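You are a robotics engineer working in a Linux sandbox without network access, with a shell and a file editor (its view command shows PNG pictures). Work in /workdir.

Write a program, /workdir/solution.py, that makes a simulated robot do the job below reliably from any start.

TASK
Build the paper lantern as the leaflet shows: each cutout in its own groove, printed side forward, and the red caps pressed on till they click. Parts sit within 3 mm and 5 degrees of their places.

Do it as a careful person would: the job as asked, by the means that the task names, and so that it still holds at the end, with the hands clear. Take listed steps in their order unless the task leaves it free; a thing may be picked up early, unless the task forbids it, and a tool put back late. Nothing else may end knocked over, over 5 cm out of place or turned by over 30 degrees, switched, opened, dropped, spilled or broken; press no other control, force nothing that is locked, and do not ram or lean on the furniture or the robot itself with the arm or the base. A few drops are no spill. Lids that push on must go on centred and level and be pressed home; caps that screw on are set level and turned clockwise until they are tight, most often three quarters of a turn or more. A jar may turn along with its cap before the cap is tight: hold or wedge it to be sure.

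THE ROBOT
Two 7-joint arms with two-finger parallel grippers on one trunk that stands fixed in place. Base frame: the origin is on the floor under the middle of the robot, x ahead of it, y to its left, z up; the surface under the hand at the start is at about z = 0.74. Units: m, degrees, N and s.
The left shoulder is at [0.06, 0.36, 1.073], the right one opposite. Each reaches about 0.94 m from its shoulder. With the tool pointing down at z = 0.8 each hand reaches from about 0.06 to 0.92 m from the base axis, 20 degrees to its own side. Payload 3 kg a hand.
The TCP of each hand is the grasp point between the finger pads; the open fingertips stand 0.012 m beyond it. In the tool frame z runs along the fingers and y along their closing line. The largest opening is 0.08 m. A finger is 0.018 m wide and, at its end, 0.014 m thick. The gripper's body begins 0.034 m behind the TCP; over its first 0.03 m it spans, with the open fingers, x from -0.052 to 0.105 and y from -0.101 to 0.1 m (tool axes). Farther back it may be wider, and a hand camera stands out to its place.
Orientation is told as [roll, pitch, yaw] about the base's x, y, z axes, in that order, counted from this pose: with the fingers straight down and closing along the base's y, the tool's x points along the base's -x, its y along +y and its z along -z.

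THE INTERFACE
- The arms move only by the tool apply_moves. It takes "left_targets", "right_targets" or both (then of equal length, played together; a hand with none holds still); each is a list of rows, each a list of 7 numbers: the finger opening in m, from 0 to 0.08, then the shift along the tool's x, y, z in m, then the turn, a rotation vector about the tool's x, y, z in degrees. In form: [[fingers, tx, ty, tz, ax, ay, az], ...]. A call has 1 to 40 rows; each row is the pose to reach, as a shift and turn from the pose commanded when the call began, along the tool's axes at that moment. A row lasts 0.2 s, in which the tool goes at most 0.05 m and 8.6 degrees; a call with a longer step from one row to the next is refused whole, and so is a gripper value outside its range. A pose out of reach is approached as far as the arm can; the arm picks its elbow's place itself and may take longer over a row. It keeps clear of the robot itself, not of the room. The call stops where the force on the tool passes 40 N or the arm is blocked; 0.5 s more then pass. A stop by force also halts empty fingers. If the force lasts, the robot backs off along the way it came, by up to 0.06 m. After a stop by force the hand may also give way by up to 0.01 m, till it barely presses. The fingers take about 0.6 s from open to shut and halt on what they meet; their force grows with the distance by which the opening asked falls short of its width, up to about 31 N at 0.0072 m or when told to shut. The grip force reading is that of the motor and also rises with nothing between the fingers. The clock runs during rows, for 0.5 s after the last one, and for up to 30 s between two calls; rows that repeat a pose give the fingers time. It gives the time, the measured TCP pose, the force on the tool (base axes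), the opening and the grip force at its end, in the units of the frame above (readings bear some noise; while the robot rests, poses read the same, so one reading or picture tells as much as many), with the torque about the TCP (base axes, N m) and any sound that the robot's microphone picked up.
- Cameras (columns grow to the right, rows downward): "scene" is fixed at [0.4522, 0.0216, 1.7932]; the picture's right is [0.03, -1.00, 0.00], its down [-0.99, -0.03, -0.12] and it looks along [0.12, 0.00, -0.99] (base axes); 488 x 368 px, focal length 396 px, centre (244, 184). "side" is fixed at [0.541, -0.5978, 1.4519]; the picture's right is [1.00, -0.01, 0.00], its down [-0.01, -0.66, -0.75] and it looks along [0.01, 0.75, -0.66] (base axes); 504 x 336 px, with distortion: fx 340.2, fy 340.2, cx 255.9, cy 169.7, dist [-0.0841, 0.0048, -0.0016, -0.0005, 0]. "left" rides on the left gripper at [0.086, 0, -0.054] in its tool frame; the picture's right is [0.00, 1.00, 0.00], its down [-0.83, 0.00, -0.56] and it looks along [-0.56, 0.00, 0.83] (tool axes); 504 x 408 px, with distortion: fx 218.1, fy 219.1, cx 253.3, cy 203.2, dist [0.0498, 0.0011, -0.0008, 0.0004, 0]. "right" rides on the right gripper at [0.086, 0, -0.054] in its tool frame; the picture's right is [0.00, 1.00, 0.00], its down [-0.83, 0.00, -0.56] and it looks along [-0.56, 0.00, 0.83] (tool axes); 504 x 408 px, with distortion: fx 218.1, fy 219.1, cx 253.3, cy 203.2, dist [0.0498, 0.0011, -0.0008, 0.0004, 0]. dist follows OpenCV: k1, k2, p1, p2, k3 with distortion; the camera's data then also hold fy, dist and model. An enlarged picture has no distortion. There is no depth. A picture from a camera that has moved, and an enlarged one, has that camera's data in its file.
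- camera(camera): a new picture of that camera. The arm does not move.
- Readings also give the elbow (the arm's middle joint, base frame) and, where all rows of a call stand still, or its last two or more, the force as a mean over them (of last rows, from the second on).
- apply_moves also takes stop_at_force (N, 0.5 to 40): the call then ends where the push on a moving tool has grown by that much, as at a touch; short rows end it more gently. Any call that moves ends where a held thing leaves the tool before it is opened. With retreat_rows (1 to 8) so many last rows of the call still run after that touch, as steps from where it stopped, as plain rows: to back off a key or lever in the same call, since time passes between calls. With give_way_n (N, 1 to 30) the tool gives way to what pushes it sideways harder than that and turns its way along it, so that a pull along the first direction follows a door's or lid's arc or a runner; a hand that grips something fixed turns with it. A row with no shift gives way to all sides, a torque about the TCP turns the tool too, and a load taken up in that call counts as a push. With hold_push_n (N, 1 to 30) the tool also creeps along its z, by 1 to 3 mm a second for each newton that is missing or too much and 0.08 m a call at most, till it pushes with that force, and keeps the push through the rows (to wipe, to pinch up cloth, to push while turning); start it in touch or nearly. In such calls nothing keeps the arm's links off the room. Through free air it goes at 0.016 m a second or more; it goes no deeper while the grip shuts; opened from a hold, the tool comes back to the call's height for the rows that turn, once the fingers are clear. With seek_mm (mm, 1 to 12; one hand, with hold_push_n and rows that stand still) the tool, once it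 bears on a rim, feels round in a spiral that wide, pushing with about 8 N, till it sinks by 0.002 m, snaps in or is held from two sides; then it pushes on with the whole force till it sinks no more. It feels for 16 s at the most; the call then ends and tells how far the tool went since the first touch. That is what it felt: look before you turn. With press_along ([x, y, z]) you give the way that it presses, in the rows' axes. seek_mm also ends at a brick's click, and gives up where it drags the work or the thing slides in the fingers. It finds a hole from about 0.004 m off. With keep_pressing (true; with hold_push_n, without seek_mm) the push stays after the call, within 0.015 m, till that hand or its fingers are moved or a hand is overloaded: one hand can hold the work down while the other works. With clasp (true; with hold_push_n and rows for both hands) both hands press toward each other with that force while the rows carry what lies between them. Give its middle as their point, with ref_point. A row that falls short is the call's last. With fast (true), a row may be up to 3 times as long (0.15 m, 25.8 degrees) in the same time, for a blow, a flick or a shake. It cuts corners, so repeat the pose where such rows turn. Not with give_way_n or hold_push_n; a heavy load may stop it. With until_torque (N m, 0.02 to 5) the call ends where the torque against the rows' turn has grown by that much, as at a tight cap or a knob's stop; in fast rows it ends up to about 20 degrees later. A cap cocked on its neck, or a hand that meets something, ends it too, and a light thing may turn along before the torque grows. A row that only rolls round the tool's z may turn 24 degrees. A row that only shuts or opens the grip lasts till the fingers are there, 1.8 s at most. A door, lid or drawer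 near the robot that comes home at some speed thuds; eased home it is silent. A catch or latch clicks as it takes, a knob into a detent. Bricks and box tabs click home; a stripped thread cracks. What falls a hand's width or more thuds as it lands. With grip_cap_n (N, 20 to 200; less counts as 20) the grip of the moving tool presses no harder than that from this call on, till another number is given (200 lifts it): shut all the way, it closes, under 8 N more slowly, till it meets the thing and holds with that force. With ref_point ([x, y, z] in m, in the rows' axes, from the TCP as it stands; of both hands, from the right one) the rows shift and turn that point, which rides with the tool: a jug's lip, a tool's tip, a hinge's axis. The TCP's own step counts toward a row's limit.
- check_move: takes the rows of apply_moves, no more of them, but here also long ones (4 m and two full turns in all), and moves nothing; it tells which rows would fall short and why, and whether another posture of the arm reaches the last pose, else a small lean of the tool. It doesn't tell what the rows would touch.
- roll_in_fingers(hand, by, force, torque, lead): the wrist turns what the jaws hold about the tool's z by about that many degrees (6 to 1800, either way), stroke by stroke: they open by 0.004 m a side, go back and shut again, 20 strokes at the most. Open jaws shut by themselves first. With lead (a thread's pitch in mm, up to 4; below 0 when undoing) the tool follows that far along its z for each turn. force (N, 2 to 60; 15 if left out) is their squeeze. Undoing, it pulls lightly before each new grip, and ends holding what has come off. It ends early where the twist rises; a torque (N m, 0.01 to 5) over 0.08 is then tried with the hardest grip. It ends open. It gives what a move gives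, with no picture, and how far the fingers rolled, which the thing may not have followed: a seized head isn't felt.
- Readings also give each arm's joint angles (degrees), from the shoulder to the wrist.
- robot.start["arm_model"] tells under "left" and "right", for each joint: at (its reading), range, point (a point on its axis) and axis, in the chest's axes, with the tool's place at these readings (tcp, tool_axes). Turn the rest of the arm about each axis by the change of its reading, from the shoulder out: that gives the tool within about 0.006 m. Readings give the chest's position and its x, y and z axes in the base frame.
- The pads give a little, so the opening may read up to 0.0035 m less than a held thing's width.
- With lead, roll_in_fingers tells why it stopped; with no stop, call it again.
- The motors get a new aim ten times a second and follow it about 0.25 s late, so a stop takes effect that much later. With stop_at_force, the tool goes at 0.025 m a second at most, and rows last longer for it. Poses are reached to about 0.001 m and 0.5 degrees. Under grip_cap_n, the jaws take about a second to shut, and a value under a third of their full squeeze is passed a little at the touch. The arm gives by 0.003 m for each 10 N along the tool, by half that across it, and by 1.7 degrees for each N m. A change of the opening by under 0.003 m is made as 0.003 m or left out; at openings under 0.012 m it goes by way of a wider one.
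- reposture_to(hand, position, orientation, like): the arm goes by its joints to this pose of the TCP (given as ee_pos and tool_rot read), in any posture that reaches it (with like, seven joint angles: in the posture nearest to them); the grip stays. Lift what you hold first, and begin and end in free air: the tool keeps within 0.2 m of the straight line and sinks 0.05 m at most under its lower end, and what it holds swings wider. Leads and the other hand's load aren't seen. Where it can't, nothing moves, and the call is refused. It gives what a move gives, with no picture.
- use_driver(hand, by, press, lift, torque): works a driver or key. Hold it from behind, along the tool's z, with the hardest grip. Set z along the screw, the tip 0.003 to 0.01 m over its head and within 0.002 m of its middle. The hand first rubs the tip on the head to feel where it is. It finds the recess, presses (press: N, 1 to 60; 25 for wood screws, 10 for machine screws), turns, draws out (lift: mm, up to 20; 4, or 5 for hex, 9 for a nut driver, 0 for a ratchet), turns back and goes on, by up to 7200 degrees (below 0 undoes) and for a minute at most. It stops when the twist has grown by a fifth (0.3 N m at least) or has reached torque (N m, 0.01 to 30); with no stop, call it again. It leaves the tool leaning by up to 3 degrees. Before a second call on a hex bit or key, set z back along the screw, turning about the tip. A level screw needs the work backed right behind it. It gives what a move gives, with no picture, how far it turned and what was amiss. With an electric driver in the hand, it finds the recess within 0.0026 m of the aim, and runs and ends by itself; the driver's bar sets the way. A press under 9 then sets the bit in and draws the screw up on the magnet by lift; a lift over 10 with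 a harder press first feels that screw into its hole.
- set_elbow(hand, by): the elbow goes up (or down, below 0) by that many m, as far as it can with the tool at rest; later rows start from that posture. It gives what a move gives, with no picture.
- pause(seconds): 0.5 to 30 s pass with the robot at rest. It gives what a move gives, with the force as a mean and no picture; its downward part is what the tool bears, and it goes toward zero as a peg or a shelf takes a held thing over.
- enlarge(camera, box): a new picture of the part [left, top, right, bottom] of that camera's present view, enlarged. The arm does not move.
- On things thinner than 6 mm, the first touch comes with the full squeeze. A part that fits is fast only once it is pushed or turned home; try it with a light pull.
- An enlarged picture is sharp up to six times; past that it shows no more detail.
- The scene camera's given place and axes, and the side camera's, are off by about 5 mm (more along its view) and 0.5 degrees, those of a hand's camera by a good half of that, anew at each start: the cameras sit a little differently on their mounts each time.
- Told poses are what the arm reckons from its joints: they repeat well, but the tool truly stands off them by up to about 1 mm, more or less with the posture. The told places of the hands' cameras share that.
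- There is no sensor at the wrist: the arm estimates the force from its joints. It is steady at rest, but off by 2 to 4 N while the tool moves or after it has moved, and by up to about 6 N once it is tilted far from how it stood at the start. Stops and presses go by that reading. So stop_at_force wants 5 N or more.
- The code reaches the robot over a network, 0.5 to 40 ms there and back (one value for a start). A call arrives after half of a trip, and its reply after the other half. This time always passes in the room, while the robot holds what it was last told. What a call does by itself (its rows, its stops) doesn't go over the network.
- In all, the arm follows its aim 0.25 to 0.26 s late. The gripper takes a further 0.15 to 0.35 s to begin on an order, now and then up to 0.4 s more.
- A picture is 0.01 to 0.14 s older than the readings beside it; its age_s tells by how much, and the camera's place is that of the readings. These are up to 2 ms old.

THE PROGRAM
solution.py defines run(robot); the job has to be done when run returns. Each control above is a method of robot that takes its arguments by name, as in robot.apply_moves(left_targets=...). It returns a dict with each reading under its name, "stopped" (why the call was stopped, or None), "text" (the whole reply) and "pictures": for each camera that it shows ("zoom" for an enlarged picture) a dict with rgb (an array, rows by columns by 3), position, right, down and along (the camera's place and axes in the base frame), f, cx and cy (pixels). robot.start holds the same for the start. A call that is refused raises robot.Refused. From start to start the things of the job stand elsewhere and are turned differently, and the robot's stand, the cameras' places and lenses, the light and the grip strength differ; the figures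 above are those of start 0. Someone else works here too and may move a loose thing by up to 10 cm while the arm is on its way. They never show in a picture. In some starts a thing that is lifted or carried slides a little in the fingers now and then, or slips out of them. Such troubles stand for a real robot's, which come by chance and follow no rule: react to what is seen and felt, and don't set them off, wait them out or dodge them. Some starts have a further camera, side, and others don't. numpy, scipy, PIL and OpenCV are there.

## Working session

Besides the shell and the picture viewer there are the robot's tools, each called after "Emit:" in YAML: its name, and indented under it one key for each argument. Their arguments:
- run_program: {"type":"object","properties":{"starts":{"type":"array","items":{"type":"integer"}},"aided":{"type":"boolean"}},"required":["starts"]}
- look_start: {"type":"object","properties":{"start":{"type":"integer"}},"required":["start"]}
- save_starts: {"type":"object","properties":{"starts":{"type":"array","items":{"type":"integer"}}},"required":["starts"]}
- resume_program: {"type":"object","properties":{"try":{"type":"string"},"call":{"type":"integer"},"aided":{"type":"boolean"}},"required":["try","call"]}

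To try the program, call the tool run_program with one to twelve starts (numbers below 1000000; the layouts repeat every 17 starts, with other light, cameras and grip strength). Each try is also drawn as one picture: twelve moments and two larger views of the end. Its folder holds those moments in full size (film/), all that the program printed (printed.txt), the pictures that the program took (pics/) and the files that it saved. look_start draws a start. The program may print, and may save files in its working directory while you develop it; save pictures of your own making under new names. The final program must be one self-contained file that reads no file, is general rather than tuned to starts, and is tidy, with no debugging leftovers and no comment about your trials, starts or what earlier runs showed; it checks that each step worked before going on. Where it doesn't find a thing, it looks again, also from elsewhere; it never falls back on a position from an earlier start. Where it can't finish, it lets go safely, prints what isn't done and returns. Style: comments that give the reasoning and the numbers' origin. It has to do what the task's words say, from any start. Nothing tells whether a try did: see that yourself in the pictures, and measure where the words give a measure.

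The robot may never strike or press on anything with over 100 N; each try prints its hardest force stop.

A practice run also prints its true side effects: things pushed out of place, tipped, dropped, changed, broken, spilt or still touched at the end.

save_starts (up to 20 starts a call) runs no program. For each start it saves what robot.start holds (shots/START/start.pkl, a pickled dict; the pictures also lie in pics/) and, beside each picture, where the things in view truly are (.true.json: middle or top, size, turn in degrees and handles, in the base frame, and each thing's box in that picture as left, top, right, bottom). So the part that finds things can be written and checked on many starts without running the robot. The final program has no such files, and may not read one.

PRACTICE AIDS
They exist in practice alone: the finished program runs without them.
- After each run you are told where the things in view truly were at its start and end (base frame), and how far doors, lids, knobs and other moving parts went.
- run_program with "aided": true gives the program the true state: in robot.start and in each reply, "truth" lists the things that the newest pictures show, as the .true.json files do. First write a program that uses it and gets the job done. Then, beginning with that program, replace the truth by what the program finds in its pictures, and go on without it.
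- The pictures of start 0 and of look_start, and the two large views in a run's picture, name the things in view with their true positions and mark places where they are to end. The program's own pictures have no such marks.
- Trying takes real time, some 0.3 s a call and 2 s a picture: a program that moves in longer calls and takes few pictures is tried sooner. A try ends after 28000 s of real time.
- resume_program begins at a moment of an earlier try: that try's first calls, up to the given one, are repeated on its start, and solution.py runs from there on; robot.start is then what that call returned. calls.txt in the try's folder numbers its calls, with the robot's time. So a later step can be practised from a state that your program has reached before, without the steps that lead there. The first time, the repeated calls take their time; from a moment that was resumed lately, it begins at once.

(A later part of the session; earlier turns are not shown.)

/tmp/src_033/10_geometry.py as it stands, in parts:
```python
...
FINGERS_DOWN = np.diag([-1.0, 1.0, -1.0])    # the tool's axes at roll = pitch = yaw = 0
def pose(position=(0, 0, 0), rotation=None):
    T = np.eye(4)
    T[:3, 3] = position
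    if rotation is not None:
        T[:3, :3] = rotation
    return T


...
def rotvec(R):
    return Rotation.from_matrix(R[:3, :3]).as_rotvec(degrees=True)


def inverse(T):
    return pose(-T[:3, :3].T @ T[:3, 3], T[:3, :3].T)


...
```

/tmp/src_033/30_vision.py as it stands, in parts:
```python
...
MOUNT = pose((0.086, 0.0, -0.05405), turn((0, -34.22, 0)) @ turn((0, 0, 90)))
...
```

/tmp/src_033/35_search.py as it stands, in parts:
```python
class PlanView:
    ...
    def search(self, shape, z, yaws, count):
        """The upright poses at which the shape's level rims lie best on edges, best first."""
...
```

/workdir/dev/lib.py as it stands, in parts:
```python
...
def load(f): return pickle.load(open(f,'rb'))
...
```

```bash
cd /workdir && grep "cap" runs/033_start108/log.txt | grep -v "apply" | awk '/fit/{n++; if(n>3)next} !/fit/{n=0} {print}' | cut -c1-170 | head -32; echo; n=$(grep -n "TROUBLE" runs/033_start106/log.txt | head -1 | cut -d: -f1); sed -n $((n-16)),$((n+22))p runs/033_start106/log.txt | grep -v "fit .* frame\|repos\|set_e" | cut -c1-190
```

```text
 48  87.7 examine cap
 50  90.8   fit [50] cap 1.00/56 moved [-0.0 0.5 -1.6][0.6 0.4 -0.0] at [569.6 -66.6 738.4] 0.0 tilt 0.7
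 52  93.6   fit [50, 52] cap 0.89/114 moved [0.1 -0.6 1.8][0.2 0.9 0.0] at [569.7 -67.2 740.3] 0.0 tilt 1.5
 52  93.6   fit [50, 52] cap 1.00/114 moved [0.6 0.2 -1.1][-0.1 -1.0 0.0] at [570.3 -67.0 739.2] -0.0 tilt 0.8
 52  93.6 examine cap
 54  96.5   fit [54] cap 1.00/56 moved [-0.0 0.2 0.3][0.4 -0.2 -0.0] at [764.9 -272.1 748.3] -0.0 tilt 0.4
 56  99.3   fit [54, 56] cap 1.00/114 moved [0.1 -0.0 0.1][-0.1 -0.2 0.0] at [764.9 -272.1 748.4] -0.0 tilt 0.5
 56  99.3   fit [54, 56] cap 1.00/114 moved [0.1 0.0 -0.1][-0.0 0.1 0.0] at [765.1 -272.0 748.3] -0.0 tilt 0.4
298 499.8 plan cap right grasp [0.0 0.0 14.5] lean 0 width 18 odd False tool tilt 0 cpu 5.0
301 511.1   fit [301] cap 1.00/56 moved [-0.2 -0.3 0.3][0.1 0.1 0.0] at [764.8 -272.3 748.5] -0.0 tilt 0.4
303 517.0   fit [303] cap 1.00/83 moved [0.3 0.5 -0.9][0.3 -0.1 0.0] at [765.2 -272.3 747.7] -0.0 tilt 0.7
303 517.0   fit [301, 303] cap 1.00/139 moved [0.0 0.0 -0.1][-0.5 0.3 0.0] at [765.2 -272.2 747.5] 0.0 tilt 0.2
321 538.2 seated cap True cpu 0.4
321 538.2 TROUBLE neither hand can get hold of the cap
321 538.2 find_again cap 
327 573.2   hunt [323, 325, 327] cap [570 -67 750]8 [539 57 903]74 [545 56 895]29 cpu 3.8
333 586.7   hunt [329, 331, 333] cap [570 -67 750]12 [526 58 883]0 cpu 3.9
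333 586.7   fit [329, 331, 333] cap 0.82/104 moved [-0.7 0.0 -0.3][0.1 1.2 1.0] at [569.5 -67.2 740.2] 1.0 tilt 1.2
333 586.7   fit [329, 331, 333] cap 0.82/104 moved [-0.6 0.1 -0.3][0.2 0.9 -11.0] at [569.5 -67.2 740.2] -11.0 tilt 0.9
333 586.7   fit [329, 331, 333] cap 0.72/136 moved [-0.3 -0.1 3.9][-0.7 -1.6 -3.3] at [569.9 -67.1 754.4] 3.3 tilt 178.2
333 586.7 plan cap right grasp [0.0 0.0 23.1] lean 12 width 18 odd False tool tilt 13 cpu 3.2
335 601.5   fit [335] cap 0.98/57 moved [-0.6 -0.0 -1.0][0.5 -0.1 -0.0] at [569.3 -66.6 739.2] -70.4 tilt 0.5
337 607.5   fit [337] cap 1.00/75 moved [0.1 0.2 0.1][0.1 -0.3 -0.0] at [569.7 -67.0 739.2] -70.4 tilt 0.2
337 607.5   fit [335, 337] cap 0.99/130 moved [-0.1 -0.0 -0.1][0.0 0.1 -0.0] at [569.6 -66.9 739.1] -70.4 tilt 0.3
358 629.8 seated cap True cpu 0.5

226 363.8     apply l 7 [0.0 0.3 -0.4 -158.7]  -> [744.1 305.4 1013.3] F [1.1 -1.5 1.1] w 1.4 g 29 
226 363.8 set_in left  
227 365.9     apply l 8 [0.0 -207.2 -116.0 -0.1]  -> [628.2 97.6 1014.6] F [2.5 -1.7 0.7] w 1.4 g 29 
227 365.9       off seat [0.9 0.6 152.2][0.2 -0.3 -0.1]
229 365.9   fit [229] corners 1.00/6 moved [0.9 0.0 0.0][0.0 -0.1 0.0] at [-16.1 0.0 100.9] 180.0 tilt 0.3
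230 368.9     apply l 4 [0.0 1.5 -1.7 41.5] {'stop_at_force': 8.0} -> [628.1 99.5 972.6] F [0.5 -1.5 2.1] w 1.4 g 29 
230 368.9       off seat [-0.1 0.9 110.4][0.2 -0.4 0.2]
232 368.9   fit [232] corners 1.00/6 moved [1.0 0.0 0.0][-0.0 -0.1 0.0] at [-16.1 0.0 100.9] 180.0 tilt 0.3
233 370.3     apply l 2 [0.0 -0.1 -0.4 0.9]  -> [627.7 100.7 972.0] F [0.2 -1.8 1.6] w 1.4 g 29 
233 370.3       off seat [-1.2 0.0 109.9][0.2 -0.5 0.1]
234 371.5     apply l 19 [0.0 -0.0 -0.3 93.4] {'stop_at_force': 8.0} -> [627.0 99.3 965.9] F [-0.2 -2.5 1.1] w 1.4 g 29 stopped in row 4 (left hand): touch
234 371.5       off seat [-0.3 0.3 103.7][0.4 -0.1 0.1]
235 372.3     apply l 1 [0.0 0.1 0.0 -7.2]  -> [628.0 100.2 973.9] F [-0.6 -2.0 2.0] w 1.4 g 29 
235 372.3       off seat [-1.5 0.9 111.7][0.4 -0.1 0.1]
235 372.3 TROUBLE the fir caught 87 mm short of its seat
235 372.3 set_in left  
236 373.2     apply l 2 [0.0 0.3 0.2 -39.8]  -> [627.6 100.4 1013.5] F [1.4 -1.3 0.9] w 1.4 g 29 
236 373.2       off seat [-1.7 0.4 151.3][0.4 -0.1 0.1]
237 374.4     apply l 3 [0.0 -1.1 -0.4 0.2]  -> [627.0 99.0 1013.6] F [2.3 -1.2 2.1] w 1.4 g 29 
237 374.4       off seat [-0.2 0.3 151.4][0.4 -0.1 0.1]
239 374.4   fit [239] corners 0.17/6 moved [-0.7 -0.0 -0.4][-0.0 -0.2 0.0] at [-14.5 -0.0 101.3] 180.0 tilt 0.4
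239 374.4 show_card left
240 378.7     apply l 17 [0.0 -114.0 -177.5 -69.5]  -> [419.5 59.1 1082.3] F [0.6 -2.0 0.5] w 1.4 g 29 
241 382.7     apply r 17 [80.0 -69.3 210.0 -44.1]  -> [419.4 -200.0 1148.3] F [-0.8 -1.6 -0.7] w 80.0 g 0 
243 383.8   fit [243] fir 0.98/164 moved [-0.2 0.2 0.2][0.0 0.3 -0.1] at [421.9 59.8 1082.3] 179.9 tilt 177.4
243 383.8   fit [243] finger 1.00/19 moved [-0.0 -0.0 -0.1][0.0 0.0 -0.0] at [420.7 59.6 1081.7] 179.8 tilt 179.7
245 390.4     apply l 17 [0.0 -207.5 39.8 67.6]  -> [625.8 99.4 1013.8] F [0.4 -2.5 2.2] w 1.4 g 29 
245 390.4       off seat [-1.2 -0.8 151.5][0.2 0.2 0.5]
247 390.4   fit [247] corners 1.00/6 moved [1.4 0.0 -0.2][-0.0 -0.2 0.0] at [-12.9 0.0 101.5] 180.0 tilt 1.7
248 393.3     apply l 4 [0.0 1.0 0.7 40.4] {'stop_at_force': 8.0} -> [626.6 98.8 973.6] F [0.5 -2.3 0.8] w 1.4 g 29 
248 393.3       off seat [0.9 -0.3 111.3][-0.1 -0.4 0.7]
250 393.3   fit [250] corners 1.00/6 moved [1.4 0.0 -0.2][-0.0 -0.2 -0.0] at [-12.9 0.0 101.4] -180.0 tilt 1.7
```

```bash
cd /workdir && python - <<'E'
import glob,re,numpy as np,collections
for f in sorted(glob.glob('runs/03[1-3]*/log.txt')):
    R=collections.defaultdict(list); side=''
    for l in open(f):
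        m=re.search(r'set_in (\w)',l)
        if m: side=m.group(1); first=True
        m=re.search(r'corners 1.00/6 moved \[(\S+) .* at \S+ \S+ \S+ (\S+) tilt',l)
        if m and first: R[side].append(float(m.group(1))*(1 if abs(float(m.group(2)))>90 else -1)); first=False
    print(f[5:-8],*['%s %s'%(k,' '.join('%.1f'%x for x in v)) for k,v in sorted(R.items())],sep=' | ')
E
grep -h calibrate runs/033_start106/log.txt; grep "fit .*\] (frame)\?" runs/033_start106/log.txt | head -0; grep -n "fit \[[0-9, ]*\]  [01]" runs/033_start106/log.txt | cut -c1-150
```

```text
031_start12 | l 0.2 0.1 0.3 0.0 0.3 0.2 | r -0.2
031_start3 | l 1.1 -0.2 -0.1 1.4 | r -0.2 0.2 0.1
031_start37 | l -0.1 0.3 0.3 | r -0.2 0.1 0.6
031_start38 | l 1.2 1.3 1.3 1.2 -0.8
031_start4 | l 0.2 -0.2 0.2 0.3 | r -0.2 0.1 -0.0
031_start40 | l -0.1 -0.0 0.1 0.1 | r 0.2 0.1 -0.1
031_start55 | l 0.2 -0.2 0.2 -0.1 | r 0.1 0.2 0.0
031_start6 | l 0.6 0.0 0.5 0.2 | r 0.3 0.3 1.1
032_start101 | l 0.1 -0.1 0.1 0.5 0.4 | r 0.0 0.2
032_start102
032_start103 | l 0.0 0.1 0.1 0.2 | r -0.0 0.3 -0.0
032_start104 | l 0.1 -0.1 -0.1 0.1 | r 0.2 -0.2 0.2
032_start105 | l 0.1 -0.1 0.8 -0.0 | r 0.1 0.4 0.4
032_start3 | l -0.0 0.1 0.2 0.4 | r 0.7 0.1 -0.0
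032_start37 | l 0.3 0.4 0.5 0.4 | r -0.3 0.1 -0.0
032_start38 | l 0.1 -0.1 0.3 0.3 | r 0.3 0.0 0.2
033_start102 | l -0.0 -0.1 0.3 -0.6 -0.2 | r -0.6 -0.0
033_start106 | l 0.3 0.5 0.1 0.9 1.4 | r -0.0 -0.1 0.4
033_start107 | l 0.4 -0.1 0.1 0.7 | r 0.1 0.1 0.4
033_start108 | l 0.4 -0.1 0.6 0.8 | r 0.0 -0.2 0.3
033_start109 | l 0.2 0.4 0.4 0.2 | r 0.3 0.4 -0.2
033_start110 | l -0.0 -0.1 0.3 0.2 0.2 | r 0.2 -0.2
033_start111 | l -0.0 -0.1 0.2 0.4 0.5 | r -0.0 -0.0
033_start38 | l 0.1 -0.0 0.2 -0.0 | r -0.0 0.1 -0.3
 26  47.7 calibrate [-3.0 -3.4 -2.9][-0.1 0.2 -0.4][-0.5 -0.1 -0.1] [-1.0 -1.4 -1.8][-0.3 0.1 0.1][0.5 0.1 0.1] cpu 4.0
16: 18  31.8   fit [13, 15, 17, 18]  0.95/2496 moved [-0.3 -0.2 -0.5][-0.0 -0.0 0.0] at [650.0 74.4 746.9] -112.0 tilt 0.1
17: 18  31.8   fit [13, 15, 17, 18]  0.94/36 moved [0.0 0.0 0.0][0.0 0.0 0.0] at [0.0 0.0 0.0] 0.0 tilt 180.0
25: 26  47.7   fit [21, 23, 25, 26]  0.91/2497 moved [0.1 0.0 -0.4][0.0 0.0 0.5] at [650.9 74.6 747.2] -112.0 tilt 0.1
26: 26  47.7   fit [21, 23, 25, 26]  0.89/36 moved [0.0 0.0 0.0][0.0 0.0 0.0] at [0.0 0.0 0.0] 0.0 tilt 180.0
```

```bash
cd /workdir && python - <<'E'
exec(open('/workdir/dev/lib.py').read())
for r in ('033_start106','033_start107'):
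    rec=load(f'runs/{r}/rec.pkl'); last={s:rec[0][2] for s in ('left','right')}; D={'left':[],'right':[]}
    for name,kw,o in rec[1:]:
        if name=='enlarge':
            s=kw['camera']; p=o['pictures']['zoom']; T=pose(p['position'],Rotation.from_matrix(np.column_stack([p[k] for k in ('right','down','along')])).as_matrix())@inverse(MOUNT)
            q=last[s]; R=Rotation.from_euler('xyz',q[s+'_tool_rot'],degrees=True).as_matrix()@FINGERS_DOWN
            D[s].append(np.r_[(T[:3,3]-q[s+'_ee_pos'])*1000,rotvec(R.T@T[:3,:3])])
        else: last['left' if 'left_targets' in kw or kw.get('hand')=='left' else 'right']=o
    for s in D: print(r,s,len(D[s]),np.mean(D[s],0),np.std(D[s],0))
E
```

```text
033_start106 left 69 [ 1.49  0.73 -0.25  0.01  0.02  0.02] [0.19 0.18 0.17 0.04 0.03 0.03]
033_start106 right 65 [ 0.71 -0.22  0.27 -0.02 -0.    0.02] [0.19 0.18 0.14 0.04 0.03 0.03]
033_start107 left 66 [-0.28  1.66 -0.29  0.03  0.02  0.02] [0.2  0.2  0.14 0.04 0.05 0.03]
033_start107 right 60 [ 0.1   0.64  0.25 -0.04 -0.    0.02] [0.21 0.17 0.16 0.03 0.05 0.03]
```

```bash
cd /workdir; ls; wc -l src/*; cat dev/build.py dev/sub.py
```

```text
dev
log.txt
pics
runs
shots
solution.py
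src
start0
v
    13 src/00_head.py
   222 src/10_geometry.py
   130 src/20_parts.py
   235 src/30_vision.py
    56 src/35_search.py
   263 src/40_arm.py
   145 src/45_kinds.py
   129 src/47_colour.py
   160 src/50_bench.py
   278 src/55_finder.py
   153 src/58_planner.py
   391 src/60_builder.py
  2175 total
"""build.py [extra files...]: concatenate src (and dev-only extras) into solution.py"""
import glob,sys
parts=[open(f).read() for f in sorted(glob.glob('/workdir/src/[0-9]*.py'))]+[open(f).read() for f in sys.argv[1:]]
text='\n'.join(parts)
compile(text,'solution.py','exec')
open('/workdir/solution.py','w').write(text)
print(len(text.splitlines()),'lines')
def sub(p,*pairs):
    p='/workdir/src/'+p; s=open(p).read()
    for a,b in zip(pairs[::2],pairs[1::2]):
        assert a in s,(p,a); s=s.replace(a,b)
    open(p,'w').write(s)
def between(p,a,b,new):
    p='/workdir/src/'+p; s=open(p).read(); i=s.index(a); j=s.index(b,i) if b else len(s)
    open(p,'w').write(s[:i]+new+s[j:])
```

```bash
cd /workdir; cat src/00_head.py src/10_geometry.py src/20_parts.py src/30_vision.py
```

```text
import collections
import contextlib
import dataclasses
import functools
import itertools

import cv2
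import numpy as np
from scipy import fft, ndimage
from scipy.optimize import linear_sum_assignment
from scipy.spatial.transform import Rotation


# ----------------------------------------------------------------------------------------------
# Poses: 4 x 4 matrices, metres and degrees
# ----------------------------------------------------------------------------------------------

MM = 0.001
UP = np.array([0.0, 0.0, 1.0])
FINGERS_DOWN = np.diag([-1.0, 1.0, -1.0])    # the tool's axes at roll = pitch = yaw = 0


def pose(position=(0, 0, 0), rotation=None):
    T = np.eye(4)
    T[:3, 3] = position
    if rotation is not None:
        T[:3, :3] = rotation
    return T


def turn(rotvec):
    """Rotation matrix of a rotation vector in degrees."""
    return cv2.Rodrigues(np.radians(np.asarray(rotvec, float)))[0]


def turns_about(rotations, pivots):
    """Poses that make these rotations about these points."""
    poses = np.tile(np.eye(4), (len(rotations), 1, 1))
    poses[:, :3, :3], poses[:, :3, 3] = rotations.as_matrix(), pivots - rotations.apply(pivots)
    return poses


def rotvec(R):
    return Rotation.from_matrix(R[:3, :3]).as_rotvec(degrees=True)


def inverse(T):
    return pose(-T[:3, :3].T @ T[:3, 3], T[:3, :3].T)


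def apply(T, points):
    return np.asarray(points) @ T[:3, :3].T + T[:3, 3]


def shifted(T, shift):
    """T moved along the base's axes."""
    return pose(T[:3, 3] + shift, T[:3, :3])


def backed(T, distance):
    """The tool's pose drawn back along its fingers."""
    return T @ pose((0, 0, -distance))


def upright(x, y, z, yaw=0.0):
    return pose((x, y, z), turn((0, 0, yaw)))


def heading(T):
    """Direction of a pose's x axis, seen from above."""
    return np.degrees(np.arctan2(T[1, 0], T[0, 0]))


def angle_between(a, b):
    return np.degrees(np.arctan2(np.linalg.norm(np.cross(a, b)), np.dot(a, b)))


def gap(A, B):
    """Distance and angle between two poses."""
    return np.linalg.norm(A[:3, 3] - B[:3, 3]), np.linalg.norm(rotvec(A[:3, :3].T @ B[:3, :3]))


def unit(v):
    v = np.asarray(v, float)
    return v / np.maximum(np.linalg.norm(v, axis=-1, keepdims=True), 1e-12)


def wrap(angle):
    return (angle + 180.0) % 360.0 - 180.0


def evenly(points, spacing):
    """One of the points from each cube of this size."""
    return points[np.unique(np.round(points / spacing), axis=0, return_index=True)[1]]


def swing(a, b):
    """The smallest rotation that takes direction a to direction b."""
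    return turn(unit(np.cross(a, b)) * angle_between(a, b))


# ----------------------------------------------------------------------------------------------
# Shapes: unions of convex solids. They give the edges to look for, what hides what, and clearance
# ----------------------------------------------------------------------------------------------

class Solid:
    """A convex solid, lofted through loops of equally many corners (mm)."""

    def __init__(self, loops, drawn=True):
        V = np.asarray(loops, float) * MM
        rings, n = V.shape[:2]
        self.loops, self.corners, self.drawn = V, V.reshape(-1, 3), drawn
        middle = self.corners.mean(0)
        nxt = np.roll(V, -1, axis=1)
        sides = np.cross(nxt[1:] - V[:-1], V[1:] - nxt[:-1]).reshape(-1, 3)
        ends = [np.cross(loop, np.roll(loop, -1, axis=0)).sum(0) for loop in (V[0], V[-1])]
        self.normals = unit(np.vstack([sides] + ends))
        on_face = np.vstack([V[:-1].reshape(-1, 3), V[0, 0], V[-1, 0]])
        self.normals *= np.sign(np.sum(self.normals * (on_face - middle), 1))[:, None]
        self.offsets = np.sum(self.normals * on_face, 1)
        self.middle, self.radius = middle, np.linalg.norm(self.corners - middle, axis=1).max()
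        # Each edge: its two corners and the two faces that meet in it.
        bottom, top = (rings - 1) * n, (rings - 1) * n + 1
        edges = []
        for r in range(rings):
            for i in range(n):
                edges.append((r * n + i, r * n + (i + 1) % n,
                              (r - 1) * n + i if r else bottom, r * n + i if r < rings - 1 else top))
                if r < rings - 1:
                    edges.append((r * n + i, (r + 1) * n + i, r * n + (i - 1) % n, r * n + i))
        self.edges = np.array(edges)

    def outside(self, points):
        """How far outside each point lies (a lower bound; negative inside)."""
        return (points @ self.normals.T - self.offsets).max(-1)

    def skin(self, spacing):
        """Points all over the surface, at most so far apart."""
        V = self.loops
        hubs = [np.tile(loop.mean(0), (len(loop), 1)) for loop in (V[0], V[-1])]
        points = []
        for low, high in zip([hubs[0], *V], [*V, hubs[1]]):
            for t in np.linspace(0, 1, int(np.linalg.norm(high - low, axis=1).max() / spacing) + 2):
                loop = low + t * (high - low)
                for a, b in zip(loop, np.roll(loop, -1, axis=0)):
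                    points.append(np.linspace(a, b, int(np.linalg.norm(b - a) / spacing) + 1, endpoint=False))
        return np.vstack(points)

    def entry(self, eye, points, grow):
        """After which part of the way from the eye to each point the solid, grown by so much, begins; 1 if never."""
        rays = points - eye
        t = np.clip((rays @ (self.middle - eye)) / np.sum(rays * rays, 1), 0, 1)
        near = np.linalg.norm(eye + t[:, None] * rays - self.middle, axis=1) < self.radius + 2 * abs(grow)
        room = self.offsets + grow - self.normals @ eye
        speed = rays[near] @ self.normals.T
        speed[np.abs(speed) < 1e-12] = 1e-12
        t = room / speed
        enter = np.where(speed < 0, t, 0).max(1)
        leave = np.where(speed > 0, t, 1).min(1)
        way = np.ones(len(points))
        way[near] = np.where(enter < leave, enter, 1)
        return way


def rectangle(x0, x1, y0, y1, z):
    return [(x0, y0, z), (x1, y0, z), (x1, y1, z), (x0, y1, z)]


def box(x0, x1, y0, y1, z0, z1, drawn=True):
    return Solid([rectangle(x0, x1, y0, y1, z0), rectangle(x0, x1, y0, y1, z1)], drawn)


def lathe(profile, x=0.0, y=0.0, sides=32, drawn=True):
    """A solid of revolution about an upright axis; the profile lists (radius, height)."""
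    a = np.arange(sides) * 2 * np.pi / sides
    return Solid([np.c_[x + r * np.cos(a), y + r * np.sin(a), np.full(sides, z)] for r, z in profile], drawn)


def circle(x, y, z, radius):
    """A level circle as a list of chords."""
    a = np.arange(33) * 2 * np.pi / 32
    points = np.c_[x + radius * np.cos(a), y + radius * np.sin(a), np.full(33, z)]
    return list(zip(points[:-1], points[1:]))


class Shape:
    """Solids, plus further lines (pairs of points, mm) such as the rims of holes. One that
    isn't `creased` has rounded edges, and only its silhouette shows sharply."""

    def __init__(self, solids=(), lines=(), creased=True):
        self.solids, self.lines, self.creased = list(solids), np.reshape(lines, (-1, 2, 3)), creased
        parts = [(s.corners[s.edges[:, 0]], s.corners[s.edges[:, 1]],
                  s.normals[s.edges[:, 2]], s.normals[s.edges[:, 3]]) for s in solids if s.drawn]
        ends = self.lines * MM
        # Two opposite faces make a line a silhouette from wherever it is seen.
        parts.append((ends[:, 0], ends[:, 1], np.tile(UP, (len(ends), 1)), np.tile(-UP, (len(ends), 1))))
        self.a, self.b, self.n1, self.n2 = (np.vstack(p) for p in zip(*parts))
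        self.sharp = creased & (np.sum(self.n1 * self.n2, 1) < np.cos(np.radians(40)))
        corners = np.vstack([s.corners for s in solids] + [self.a, self.b])
        self.bounds = np.array(list(itertools.product(*zip(corners.min(0), corners.max(0)))))

    def skin(self):
        return np.vstack([s.skin(4 * MM) for s in self.solids])

    def outside(self, points):
        return np.min([s.outside(points) for s in self.solids], 0)

    def entry(self, eye, points, grow):
        return functools.reduce(np.minimum, (s.entry(eye, points, grow) for s in self.solids), np.ones(len(points)))

    def hides(self, eye, points, grow):
        return self.entry(eye, points, grow) < 1

    def outline(self, eye, spacing):
        """Points on the creases and silhouettes that show from the eye: (points, edge numbers)."""
        front1 = np.sum(self.n1 * (eye - self.a), 1) > 0
        front2 = np.sum(self.n2 * (eye - self.a), 1) > 0
        shown = np.flatnonzero((front1 != front2) | (front1 & self.sharp))
        a, b = self.a[shown], self.b[shown]
        seen_length = np.linalg.norm(np.cross(unit(a - eye), unit(b - eye)), axis=1)
        counts = np.clip(np.round(seen_length / spacing), 1, 80).astype(int)
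        edge = np.repeat(shown, counts)
        along = np.concatenate([(np.arange(c) + 0.5) / c for c in counts])
        points = self.a[edge] + along[:, None] * (self.b[edge] - self.a[edge])
        # An edge that touches a neighbouring solid is a seam or a shadowed corner, no clean edge.
        touching = sum((s.outside(points) < 0.05 * MM for s in self.solids), np.zeros(len(points))) > 1
        keep = ~touching & ~self.hides(eye, points, -0.1 * MM)
        return points[keep], edge[keep]


def joined(pieces):
    """One shape made of several, each given as (shape, pose)."""
    return Shape([Solid(apply(T, s.loops) / MM, s.drawn) for shape, T in pieces for s in shape.solids],
                 np.vstack([apply(T, shape.lines * MM) / MM for shape, T in pieces]), pieces[0][0].creased)


# ----------------------------------------------------------------------------------------------
# The kit and the hand. All sizes (mm) were measured in enlarged pictures taken from several sides
# ----------------------------------------------------------------------------------------------

TABLE = 0.74           # m, as the robot's description gives it
MAT_HEIGHT = 8.0

# The frame's axes: origin under the middle between the pins, x along the cards, y to the back.
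FLOOR, RING_TOP, WALL_TOP, PIN_TOP = 14.0, 20.0, 118.9, 134.0
PIN_X, RING_X, RING_Y, GROOVE_PITCH = 83.0, 42.0, 88.0, 15.0
# A card's axes: origin in the middle of its lower edge, x along it, y to its unprinted back.
CARD_HEIGHT, CARD_HALF = 104.0, 75.0
STAND_FLOOR, STAND_TOP, SLOT_PITCH = 6.0, 31.7, 40.0
ROOF_PLATE = 7.0

# The leaflet's steps 3 to 9, which fill the grooves from the back to the front.
CARD_ORDER = ("diffuser", "star", "mountain", "forest", "village", "fir", "gate")

# The cutouts' windows as (x, z), seen from the printed side. The diffuser has none.
BAR_SIDE, BAR_TOP = 9, 14
WINDOWS = {
    "star": [(-66, 90), (-66, 14), (66, 14), (66, 90), (46, 90), (50, 81), (48, 74), (40, 74), (38, 81), (42, 90),
             (-6, 90), (-6, 81), (1, 79), (-2, 68), (-14, 68), (-17, 79), (-10, 81), (-10, 90)],
    "mountain": [(-66, 90), (-66, 51), (-32, 72), (-3, 51), (24, 68), (66, 48), (66, 90)],
    "forest": [(-66, 90), (-66, 42), (-19, 38), (-12, 64), (-5, 37), (18, 38), (25, 63), (32, 39), (48, 42),
               (56, 72), (64, 43), (66, 43), (66, 90)],
    "village": [(-66, 90), (-66, 23), (-3, 27), (-3, 43), (8, 55), (19, 43), (19, 28), (34, 29), (34, 53), (42, 61),
                (50, 53), (50, 29), (66, 29), (66, 90)],
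    "fir": [(-66, 90), (-66, 24), (-61, 24), (-46, 75), (-31, 21), (-22, 49), (-13, 18), (37, 15), (66, 19), (66, 90)],
    "gate": [(-37, 90), (-56, 82), (-66, 66), (-66, 13), (27, 13), (27, 22), (66, 22), (66, 66), (56, 82), (37, 90)],
}


def in_window(name, x, z):
    """How far (mm) a point of a card's plane lies inside its window; below 0 if it doesn't."""
    if name not in WINDOWS:
        return -np.inf
    return cv2.pointPolygonTest(np.array(WINDOWS[name], np.float32), (float(x), float(z)), True)


def rib(x0, x1, y0, y1, z0, z1, bevels, depth):
    """A post whose top is bevelled toward -y and +y, to lead a card in."""
    return Solid([rectangle(x0, x1, y0, y1, z0), rectangle(x0, x1, y0, y1, z1 - depth),
                  rectangle(x0, x1, y0 + bevels[0], y1 - bevels[1], z1)])


def frame_shape(ribs):
    solids, lines = [box(-92.7, 92.7, -56.9, 114.6, 0, FLOOR - 0.4)], []    # less its bevels
    for s in (-1, 1):
        solids.append(box(s * 75.9, s * 89.7, -54.9, 54.9, FLOOR - 0.4, WALL_TOP))
        solids.append(lathe([(3, WALL_TOP), (3, 131.3), (1.8, PIN_TOP)], s * PIN_X, sides=16))
        lines += circle(s * RING_X, RING_Y, RING_TOP, 19.4) + circle(s * RING_X, RING_Y, RING_TOP, 22.55)
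        for k in range(ribs):    # eight ribs leave seven grooves, 3.2 wide and 7.1 at the mouth
            y = (k - 3.5) * GROOVE_PITCH
            solids.append(rib(s * 70, s * 75.9, max(y - 5.9, -54.9), min(y + 5.9, 54.9), FLOOR - 0.4, WALL_TOP,
                              (1.95 * (k > 0), 1.95 * (k < 7)), 3.2))
    solids += [lathe([(22.5, FLOOR), (22.5, RING_TOP - 0.2)], s * RING_X, RING_Y, 12, False) for s in (-1, 1)]
    return Shape(solids, lines)


def roof_shape():
    solids = [box(s * 72.1, s * 93, -56.9, 56.9, 0, ROOF_PLATE) for s in (-1, 1)]
    solids += [box(-72.1, 72.1, s * 49.1, s * 56.9, 0, ROOF_PLATE) for s in (-1, 1)]
    solids += [box(-14.9, 14.9, -49.1, 49.1, 0, ROOF_PLATE), lathe([(13, ROOF_PLATE), (13, 28.3), (12.6, 30)])]
    return Shape(solids, circle(-PIN_X, 0, ROOF_PLATE, 3.8) + circle(PIN_X, 0, ROOF_PLATE, 3.8))


def slot_places(count):
    """Where a stand holds its cards, in its own axes (which are a card's)."""
    return [pose((0, (k - (count - 1) / 2) * SLOT_PITCH * MM, STAND_FLOOR * MM)) for k in range(count)]


def stand_shape(count):
    """A plate with two rows of posts. The slots are 3.1 wide, and 5.8 at the mouth."""
    end = count * SLOT_PITCH / 2 - 4
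    cuts = [-end] + [T[1, 3] / MM + d for T in slot_places(count) for d in (-1.55, 1.55)] + [end]
    posts = [rib(s * 47.9, s * 59.8, a, b, STAND_FLOOR, STAND_TOP, (1.35 * (a > -end), 1.35 * (b < end)), 2.7)
             for s in (-1, 1) for a, b in zip(cuts[::2], cuts[1::2])]
    return Shape([box(-59.8, 59.8, -end, end, 0, STAND_FLOOR)] + posts)


FRAME = frame_shape(8)
ROOF = roof_shape()
ROOFED_FRAME = joined([(frame_shape(0), np.eye(4)), (ROOF, pose((0, 0, WALL_TOP * MM)))])    # the ribs lie in shadow
STANDS = {count: stand_shape(count) for count in (3, 4)}
CARD = Shape([box(-CARD_HALF, CARD_HALF, -1.03, 1.03, 0, CARD_HEIGHT)])
TEALIGHT = Shape([lathe([(17.4, 0), (18.46, 1.1), (18.46, 19.7), (17.6, 20.5)]),
                  lathe([(2.6, 20.5), (4.4, 26.4), (3.15, 33.4), (0.7, 39.1)], sides=16)], creased=False)
CAP = Shape([lathe([(9, 0), (9, 14.1), (8, 16.3), (6.8, 18.3), (4.7, 19.5), (2, 20)], sides=24)])
MAT = Shape([box(-390, 390, -160, 160, 0, MAT_HEIGHT)])

FINGERTIP = 12.0    # beyond the TCP


@functools.lru_cache(maxsize=None)
def gripper_shape(half):
    """Fingers (opened by `half` each) and palm: what the hand's own camera sees of it."""
    solids = [Solid([rectangle(-21, 21, -96, 96, -34), rectangle(-25, 25, -105, 105, -45),
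                     rectangle(-27, 27, -105, 105, -126)], False)]
    for s in (-1, 1):
        def across(x, y0, y1, z):
            return rectangle(-x, x, s * (half + y0), s * (half + y1), z)
        solids += [Solid([across(9, 0, 14, FINGERTIP), across(9, 0, 14, -5.3)], False),
                   Solid([across(9, 7.5, 15.3, -5.3), across(10.5, 17.5, 26.5, -24)], False),
                   Solid([across(10.5, 10.5, 26.5, -23), across(10.5, 10.5, 26.5, -34)], False)]
    return Shape(solids)


# The rest of the hand: the box at its back, the camera with its stalk, and the flange.
HAND_REST = Shape([box(-54, -28, -17, 17, -83, -43), box(74, 114, -15, 15, -84, -46), box(20, 80, -6, 6, -98, -66),
                   lathe([(46, -110), (46, -90)], sides=12), lathe([(92, -160), (92, -108)], sides=12)])


def finger_back(side):
    """The edges of the back of the finger on this side (1 or -1 along y), when it holds a card."""
    marks = [((-5, 15, FINGERTIP), (5, 15, FINGERTIP)), ((-7, 15, -5.3), (7, 15, -5.3))]
    for s in (-1, 1):
        marks += [((s * 9, 15, -4), (s * 9, 15, 8)), ((s * 9.1, 17, -6.5), (s * 10.1, 24, -18))]
    return Shape(lines=np.array(marks) * (1, side, 1))


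def finger_marks(half):
    """Clean edges of the pads and fingers, which show where the camera truly sits on the hand."""
    marks = [((8.9, 9.09, -3), (8.9, 9.09, 8)), ((8.9, 13.99, -3), (8.9, 13.99, 8)),
             ((7.5, 3, 10.82), (7.5, 11, 10.82)), ((-8.9, 2.5, -5.23), (-8.9, 6, -5.23)),
             ((-7, 7.81, -5.36), (7, 7.81, -5.36)), ((8.9, 2.5, -5.36), (8.9, 6, -5.36)),
             ((9, 16.14, -7), (10, 22.45, -18))]
    return Shape(lines=np.vstack([(np.array(marks) + (0, half, 0)) * (1, s, 1) for s in (-1, 1)]))

# ----------------------------------------------------------------------------------------------
# Pictures, and fitting shapes to their edges
# ----------------------------------------------------------------------------------------------

# Where a hand's camera is told to sit (tool axes); its x is the picture's right, its z the view.
MOUNT = pose((0.086, 0.0, -0.05405), turn((0, -34.22, 0)) @ turn((0, 0, 90)))


class Body:
    """A shape with a pose: in the base frame, or in the tool frame of the hand that holds it.

    `slack` says how far a fit may move it from `prior`: three shifts (mm) and three turns
    (degrees) along its own axes."""

    def __init__(self, shape, T, slack=None, hand=None, name=""):
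        self.shape, self.T, self.hand, self.name = shape, T, hand, name
        self.prior, self.slack = T, slack
        self.support = self.seen = 0.0
        self.colour = None

    @property
    def middle(self):
        return apply(self.T, self.shape.bounds.mean(0))

    def loosen(self, slack, T=None):
        self.T = self.prior = self.T if T is None else T
        self.slack = slack
        return self

    def nudge(self, step):
        self.T = self.T @ pose(step[:3], turn(np.degrees(step[3:])))


class View:
    """An undistorted picture with its camera. For a hand's camera, `mount` is a Body in the tool frame."""

    def __init__(self, picture, mount=None, blockers=()):
        self.rgb = np.asarray(picture["rgb"])[..., :3]
        self.smooth = cv2.GaussianBlur(self.rgb.astype(np.float32), (0, 0), 0.7)
        self.f, self.centre = float(picture["f"]), np.array([picture["cx"], picture["cy"]], float)
        self.size = np.array(self.rgb.shape[1::-1])
        axes = np.column_stack([picture[k] for k in ("right", "down", "along")])
        told = pose(picture["position"], Rotation.from_matrix(axes).as_matrix())
        self.mount, self.blockers, self.tensors = mount, list(blockers), {}
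        # The told pose of the tool is a Body too, so that a fit can allow for its small errors.
        self.carrier = Body(None, told @ inverse(MOUNT) if mount else told)

    @property
    def camera(self):
        return self.carrier.T @ self.mount.T if self.mount else self.carrier.T

    def place(self, body):
        """A body's pose in the base frame when the picture was taken."""
        return self.carrier.T @ body.T if body.hand else body.T

    def project(self, points):
        """Pixels and depths of points in the base frame."""
        local = apply(inverse(self.camera), points)
        depth = np.maximum(local[..., 2], 1e-3)
        return local[..., :2] / depth[..., None] * self.f + self.centre, depth

    def on_level(self, pixels, z):
        """Where the lines of sight through these pixels meet the level z."""
        flat = (np.asarray(pixels, float) - self.centre) / self.f
        rays = np.concatenate([flat, np.ones_like(flat[..., :1])], -1) @ self.camera[:3, :3].T
        eye = self.camera[:3, 3]
        return eye + rays * ((z - eye[2]) / np.minimum(rays[..., 2], -1e-3))[..., None]

    def edge_tensor(self, blur_px):
        """Direction and (saturated) strength of the colour edges, spread over so many pixels."""
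        if blur_px not in self.tensors:
            gx, gy = (cv2.Sobel(self.smooth, cv2.CV_32F, *d) / 8 for d in ((1, 0), (0, 1)))
            tensor = np.dstack([(gx * gx).sum(2), (gx * gy).sum(2), (gy * gy).sum(2)])
            tensor /= tensor[..., :1] + tensor[..., 2:] + 10.0 ** 2
            self.tensors[blur_px] = cv2.GaussianBlur(tensor, (0, 0), blur_px)
        return self.tensors[blur_px]

    def inside(self, pixels, margin=3):
        return np.all((pixels > margin) & (pixels < self.size - 1 - margin), -1)

    def visible(self, points, others=(), grow=1.0 * MM, own=None):
        """Which points (of the body `own`) lie in the picture, behind neither the hand nor other bodies."""
        shown = self.inside(self.project(points)[0])
        for body in dict.fromkeys(b for b in [*self.blockers, *others] if b is not own):
            into = inverse(self.place(body))
            shown[shown] = ~body.shape.hides(apply(into, self.camera[:3, 3]), apply(into, points[shown]), grow)
        return shown


def sample(image, pixels):
    """Bilinear look-up at an array of (column, row)."""
    flat = pixels.reshape(-1, 2).astype(np.float32)
    count = len(flat)
    flat = np.resize(flat, (count // 1024 + 1, 1024, 2))
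    values = cv2.remap(image, flat, None, cv2.INTER_LINEAR, borderMode=cv2.BORDER_REPLICATE)
    return values.reshape((-1,) + image.shape[2:])[:count].reshape(pixels.shape[:-1] + image.shape[2:])


class Outline:
    """The points on a body's edges that a view should show, and where it does show edges near them."""

    def __init__(self, view, body, others, spacing_px=7.0, grow=1.0 * MM):
        self.view, self.body = view, body
        T, shape = view.place(body), body.shape
        points, edge = shape.outline(apply(inverse(T), view.camera[:3, 3]), spacing_px / view.f)
        shown = view.visible(apply(T, points), others, grow, body)
        self.points, self.edge = points[shown], edge[shown]
        self.tangents = unit(shape.b[self.edge] - shape.a[self.edge])

    def in_picture(self):
        T = self.view.place(self.body)
        pixels, depth = self.view.project(apply(T, self.points))
        ahead = self.view.project(apply(T, self.points + 1e-4 * self.tangents))[0]
        along = unit(ahead - pixels)
        return pixels, depth, along, along[:, ::-1] * (1, -1)

    def measure(self, reach):
        """Look across each point, up to `reach` (m; 2.5 px at least), for a step in colour."""
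        pixels, depth, along, self.normals = self.in_picture()
        span = np.clip(reach * self.view.f / depth, 2.5, 40)
        steps = np.arange(-np.ceil(span.max()) - 2, np.ceil(span.max()) + 2.1, 0.5)
        grid = pixels[:, None] + steps[:, None] * self.normals[:, None]
        profile = sum(sample(self.view.smooth, grid + k * along[:, None]) for k in (-2, -1, 0, 1, 2)) / 5
        slope = np.linalg.norm(profile[:, 2:] - profile[:, :-2], axis=2)    # levels per pixel
        left, mid, right, steps = slope[:, :-2], slope[:, 1:-1], slope[:, 2:], steps[2:-2]
        peak = (mid >= left) & (mid > right) & (np.abs(steps) <= span[:, None])
        merit = peak * np.sqrt(np.minimum(mid, 40)) * np.exp(-0.7 * (steps / span[:, None]) ** 2)
        i, j = np.arange(len(pixels)), merit.argmax(1)
        bend = np.minimum(left[i, j] - 2 * mid[i, j] + right[i, j], -1e-6)
        offset = steps[j] + 0.25 * np.clip((left[i, j] - right[i, j]) / bend, -1, 1)
        self.found = pixels + offset[:, None] * self.normals
        # Grain alone gives slopes of up to about 2 levels a pixel; from 8 on an edge is beyond doubt.
        self.quality = np.clip((mid[i, j] - 2) / 6, 0, 1) * peak[i, j]
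        # Points on one edge share their errors, so a long edge counts as no more than four.
        self.share = np.minimum(1, 4 / np.bincount(self.edge)[self.edge])

    def residuals(self):
        """Distances (m) from the edges found, their noise, the points, and d(distance)/d(point)."""
        view = self.view
        points = apply(view.place(self.body), self.points)
        pixels, depth = view.project(points)
        slant = np.sum(self.normals * (pixels - view.centre), 1) / view.f
        gradient = np.c_[self.normals, -slant] @ view.camera[:3, :3].T
        scale = depth / view.f
        noise = np.hypot(0.4 * scale, 0.12 * MM)    # 0.4 px in the picture, 0.12 mm in the shapes
        return np.sum(self.normals * (pixels - self.found), 1) * scale, noise, points, gradient


def solve(outlines, free, reach):
    """One robust Gauss-Newton step on the poses of the free bodies."""
    column = {id(b): slice(6 * i, 6 * i + 6) for i, b in enumerate(free)}
    H, g = np.zeros((6 * len(free),) * 2), np.zeros(6 * len(free))
    for body in free:
        slack = np.r_[np.array(body.slack[:3]) * MM, np.radians(body.slack[3:])]
        off = inverse(body.prior) @ body.T
        H[column[id(body)], column[id(body)]] += np.diag(slack ** -2)
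        g[column[id(body)]] += np.r_[off[:3, 3], np.radians(rotvec(off))] / slack ** 2
    for o in outlines:
        r, noise, points, gradient = o.residuals()
        movers = [(o.body, o.view.place(o.body), 1), (o.view.mount, o.view.camera, -1)]
        if not o.body.hand:
            movers.append((o.view.carrier, o.view.carrier.T, -1))
        J = np.zeros((len(r), len(g)))
        for body, T, sign in movers:
            if id(body) in column:
                J[:, column[id(body)]] = sign * np.c_[gradient @ T[:3, :3],
                                                      np.cross(points - T[:3, 3], gradient) @ T[:3, :3]]
        weight = o.quality * o.share / noise ** 2 / (1 + (r / np.maximum(2 * noise, reach / 2)) ** 2) ** 2
        H += J.T @ (J * weight[:, None])
        g += J.T @ (weight * r)
    step = -np.linalg.solve(H, g)
    for body in free:
        body.nudge(step[column[id(body)]])


def fit(views, bodies, others=(), reaches=(4, 2, 1, 0.5), also_free=()):
    """Move the bodies onto the edges in the views, looking ever less far (mm).

    Each body's `support` is then the part of its visible outline that lies on an edge."""
    free = [b for b in [*bodies, *also_free] if b.slack is not None]
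    outlines = []
    for reach in np.array(reaches) * MM:
        outlines = [Outline(v, b, [*bodies, *others], grow=min(reach, 1.5 * MM)) for v in views for b in bodies]
        outlines = [o for o in outlines if len(o.points)]
        for o in outlines:
            o.measure(reach)
        for _ in range(3):
            solve(outlines, free, reach)
    for body in bodies:
        hits = [np.zeros(0)]
        for o in outlines:
            if o.body is body:
                r, noise = o.residuals()[:2]
                hits.append((np.abs(r) < 2.5 * noise) & (o.quality > 0.15))
        hits = np.concatenate(hits)
        body.seen, body.support = len(hits), hits.sum() / max(len(hits), 1)
    return outlines


def edge_scores(view, body, moves, blur, others=()):
    """How well the body's outline lies on edges after each of many small moves (4 x 4, its own axes)."""
    outline = Outline(view, body, others, spacing_px=10.0)
    if len(outline.points) < 8:
        return np.zeros(len(moves))
    _, depth, _, normals = outline.in_picture()
    nx, ny = normals.T
    blur_px = max(1.0, round(2 * blur * MM * view.f / np.median(depth)) / 2)
    placed = view.place(body) @ moves
    pixels = view.project(outline.points @ placed[:, :3, :3].transpose(0, 2, 1) + placed[:, None, :3, 3])[0]
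    xx, xy, yy = np.moveaxis(sample(view.edge_tensor(blur_px), pixels), -1, 0)
    across = xx * nx * nx + 2 * xy * nx * ny + yy * ny * ny
    # An edge along the outline counts for it, one across it (clutter) against it.
    # Long edges count with the root of their length, so that short ones are heard too.
    weight = np.bincount(outline.edge)[outline.edge] ** -0.5
    return ((1.5 * across - 0.5 * (xx + yy)) * view.inside(pixels)) @ weight / weight.sum()


def grid_moves(x=(0,), y=(0,), z=(0,), about_x=(0,), about_y=(0,), about_z=(0,)):
    """All combinations of these shifts (mm) and turns (degrees), as poses."""
    grid = np.array(list(itertools.product(x, y, z, about_x, about_y, about_z)), float)
    moves = turns_about(Rotation.from_rotvec(grid[:, 3:], degrees=True), np.zeros(3))
    moves[:, :3, 3] += grid[:, :3] * MM
    return moves


def spread(limit, step):
    return np.arange(-round(limit / step), round(limit / step) + 1) * step


def snap(views, body, moves, blur, others=()):
    """Make the one of these moves after which the body fits the views best, give or take `blur` mm."""
    scores = sum(edge_scores(v, body, moves, blur, others) for v in views)
    body.T = body.T @ moves[scores.argmax()]
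    return scores.max() / len(views)
```

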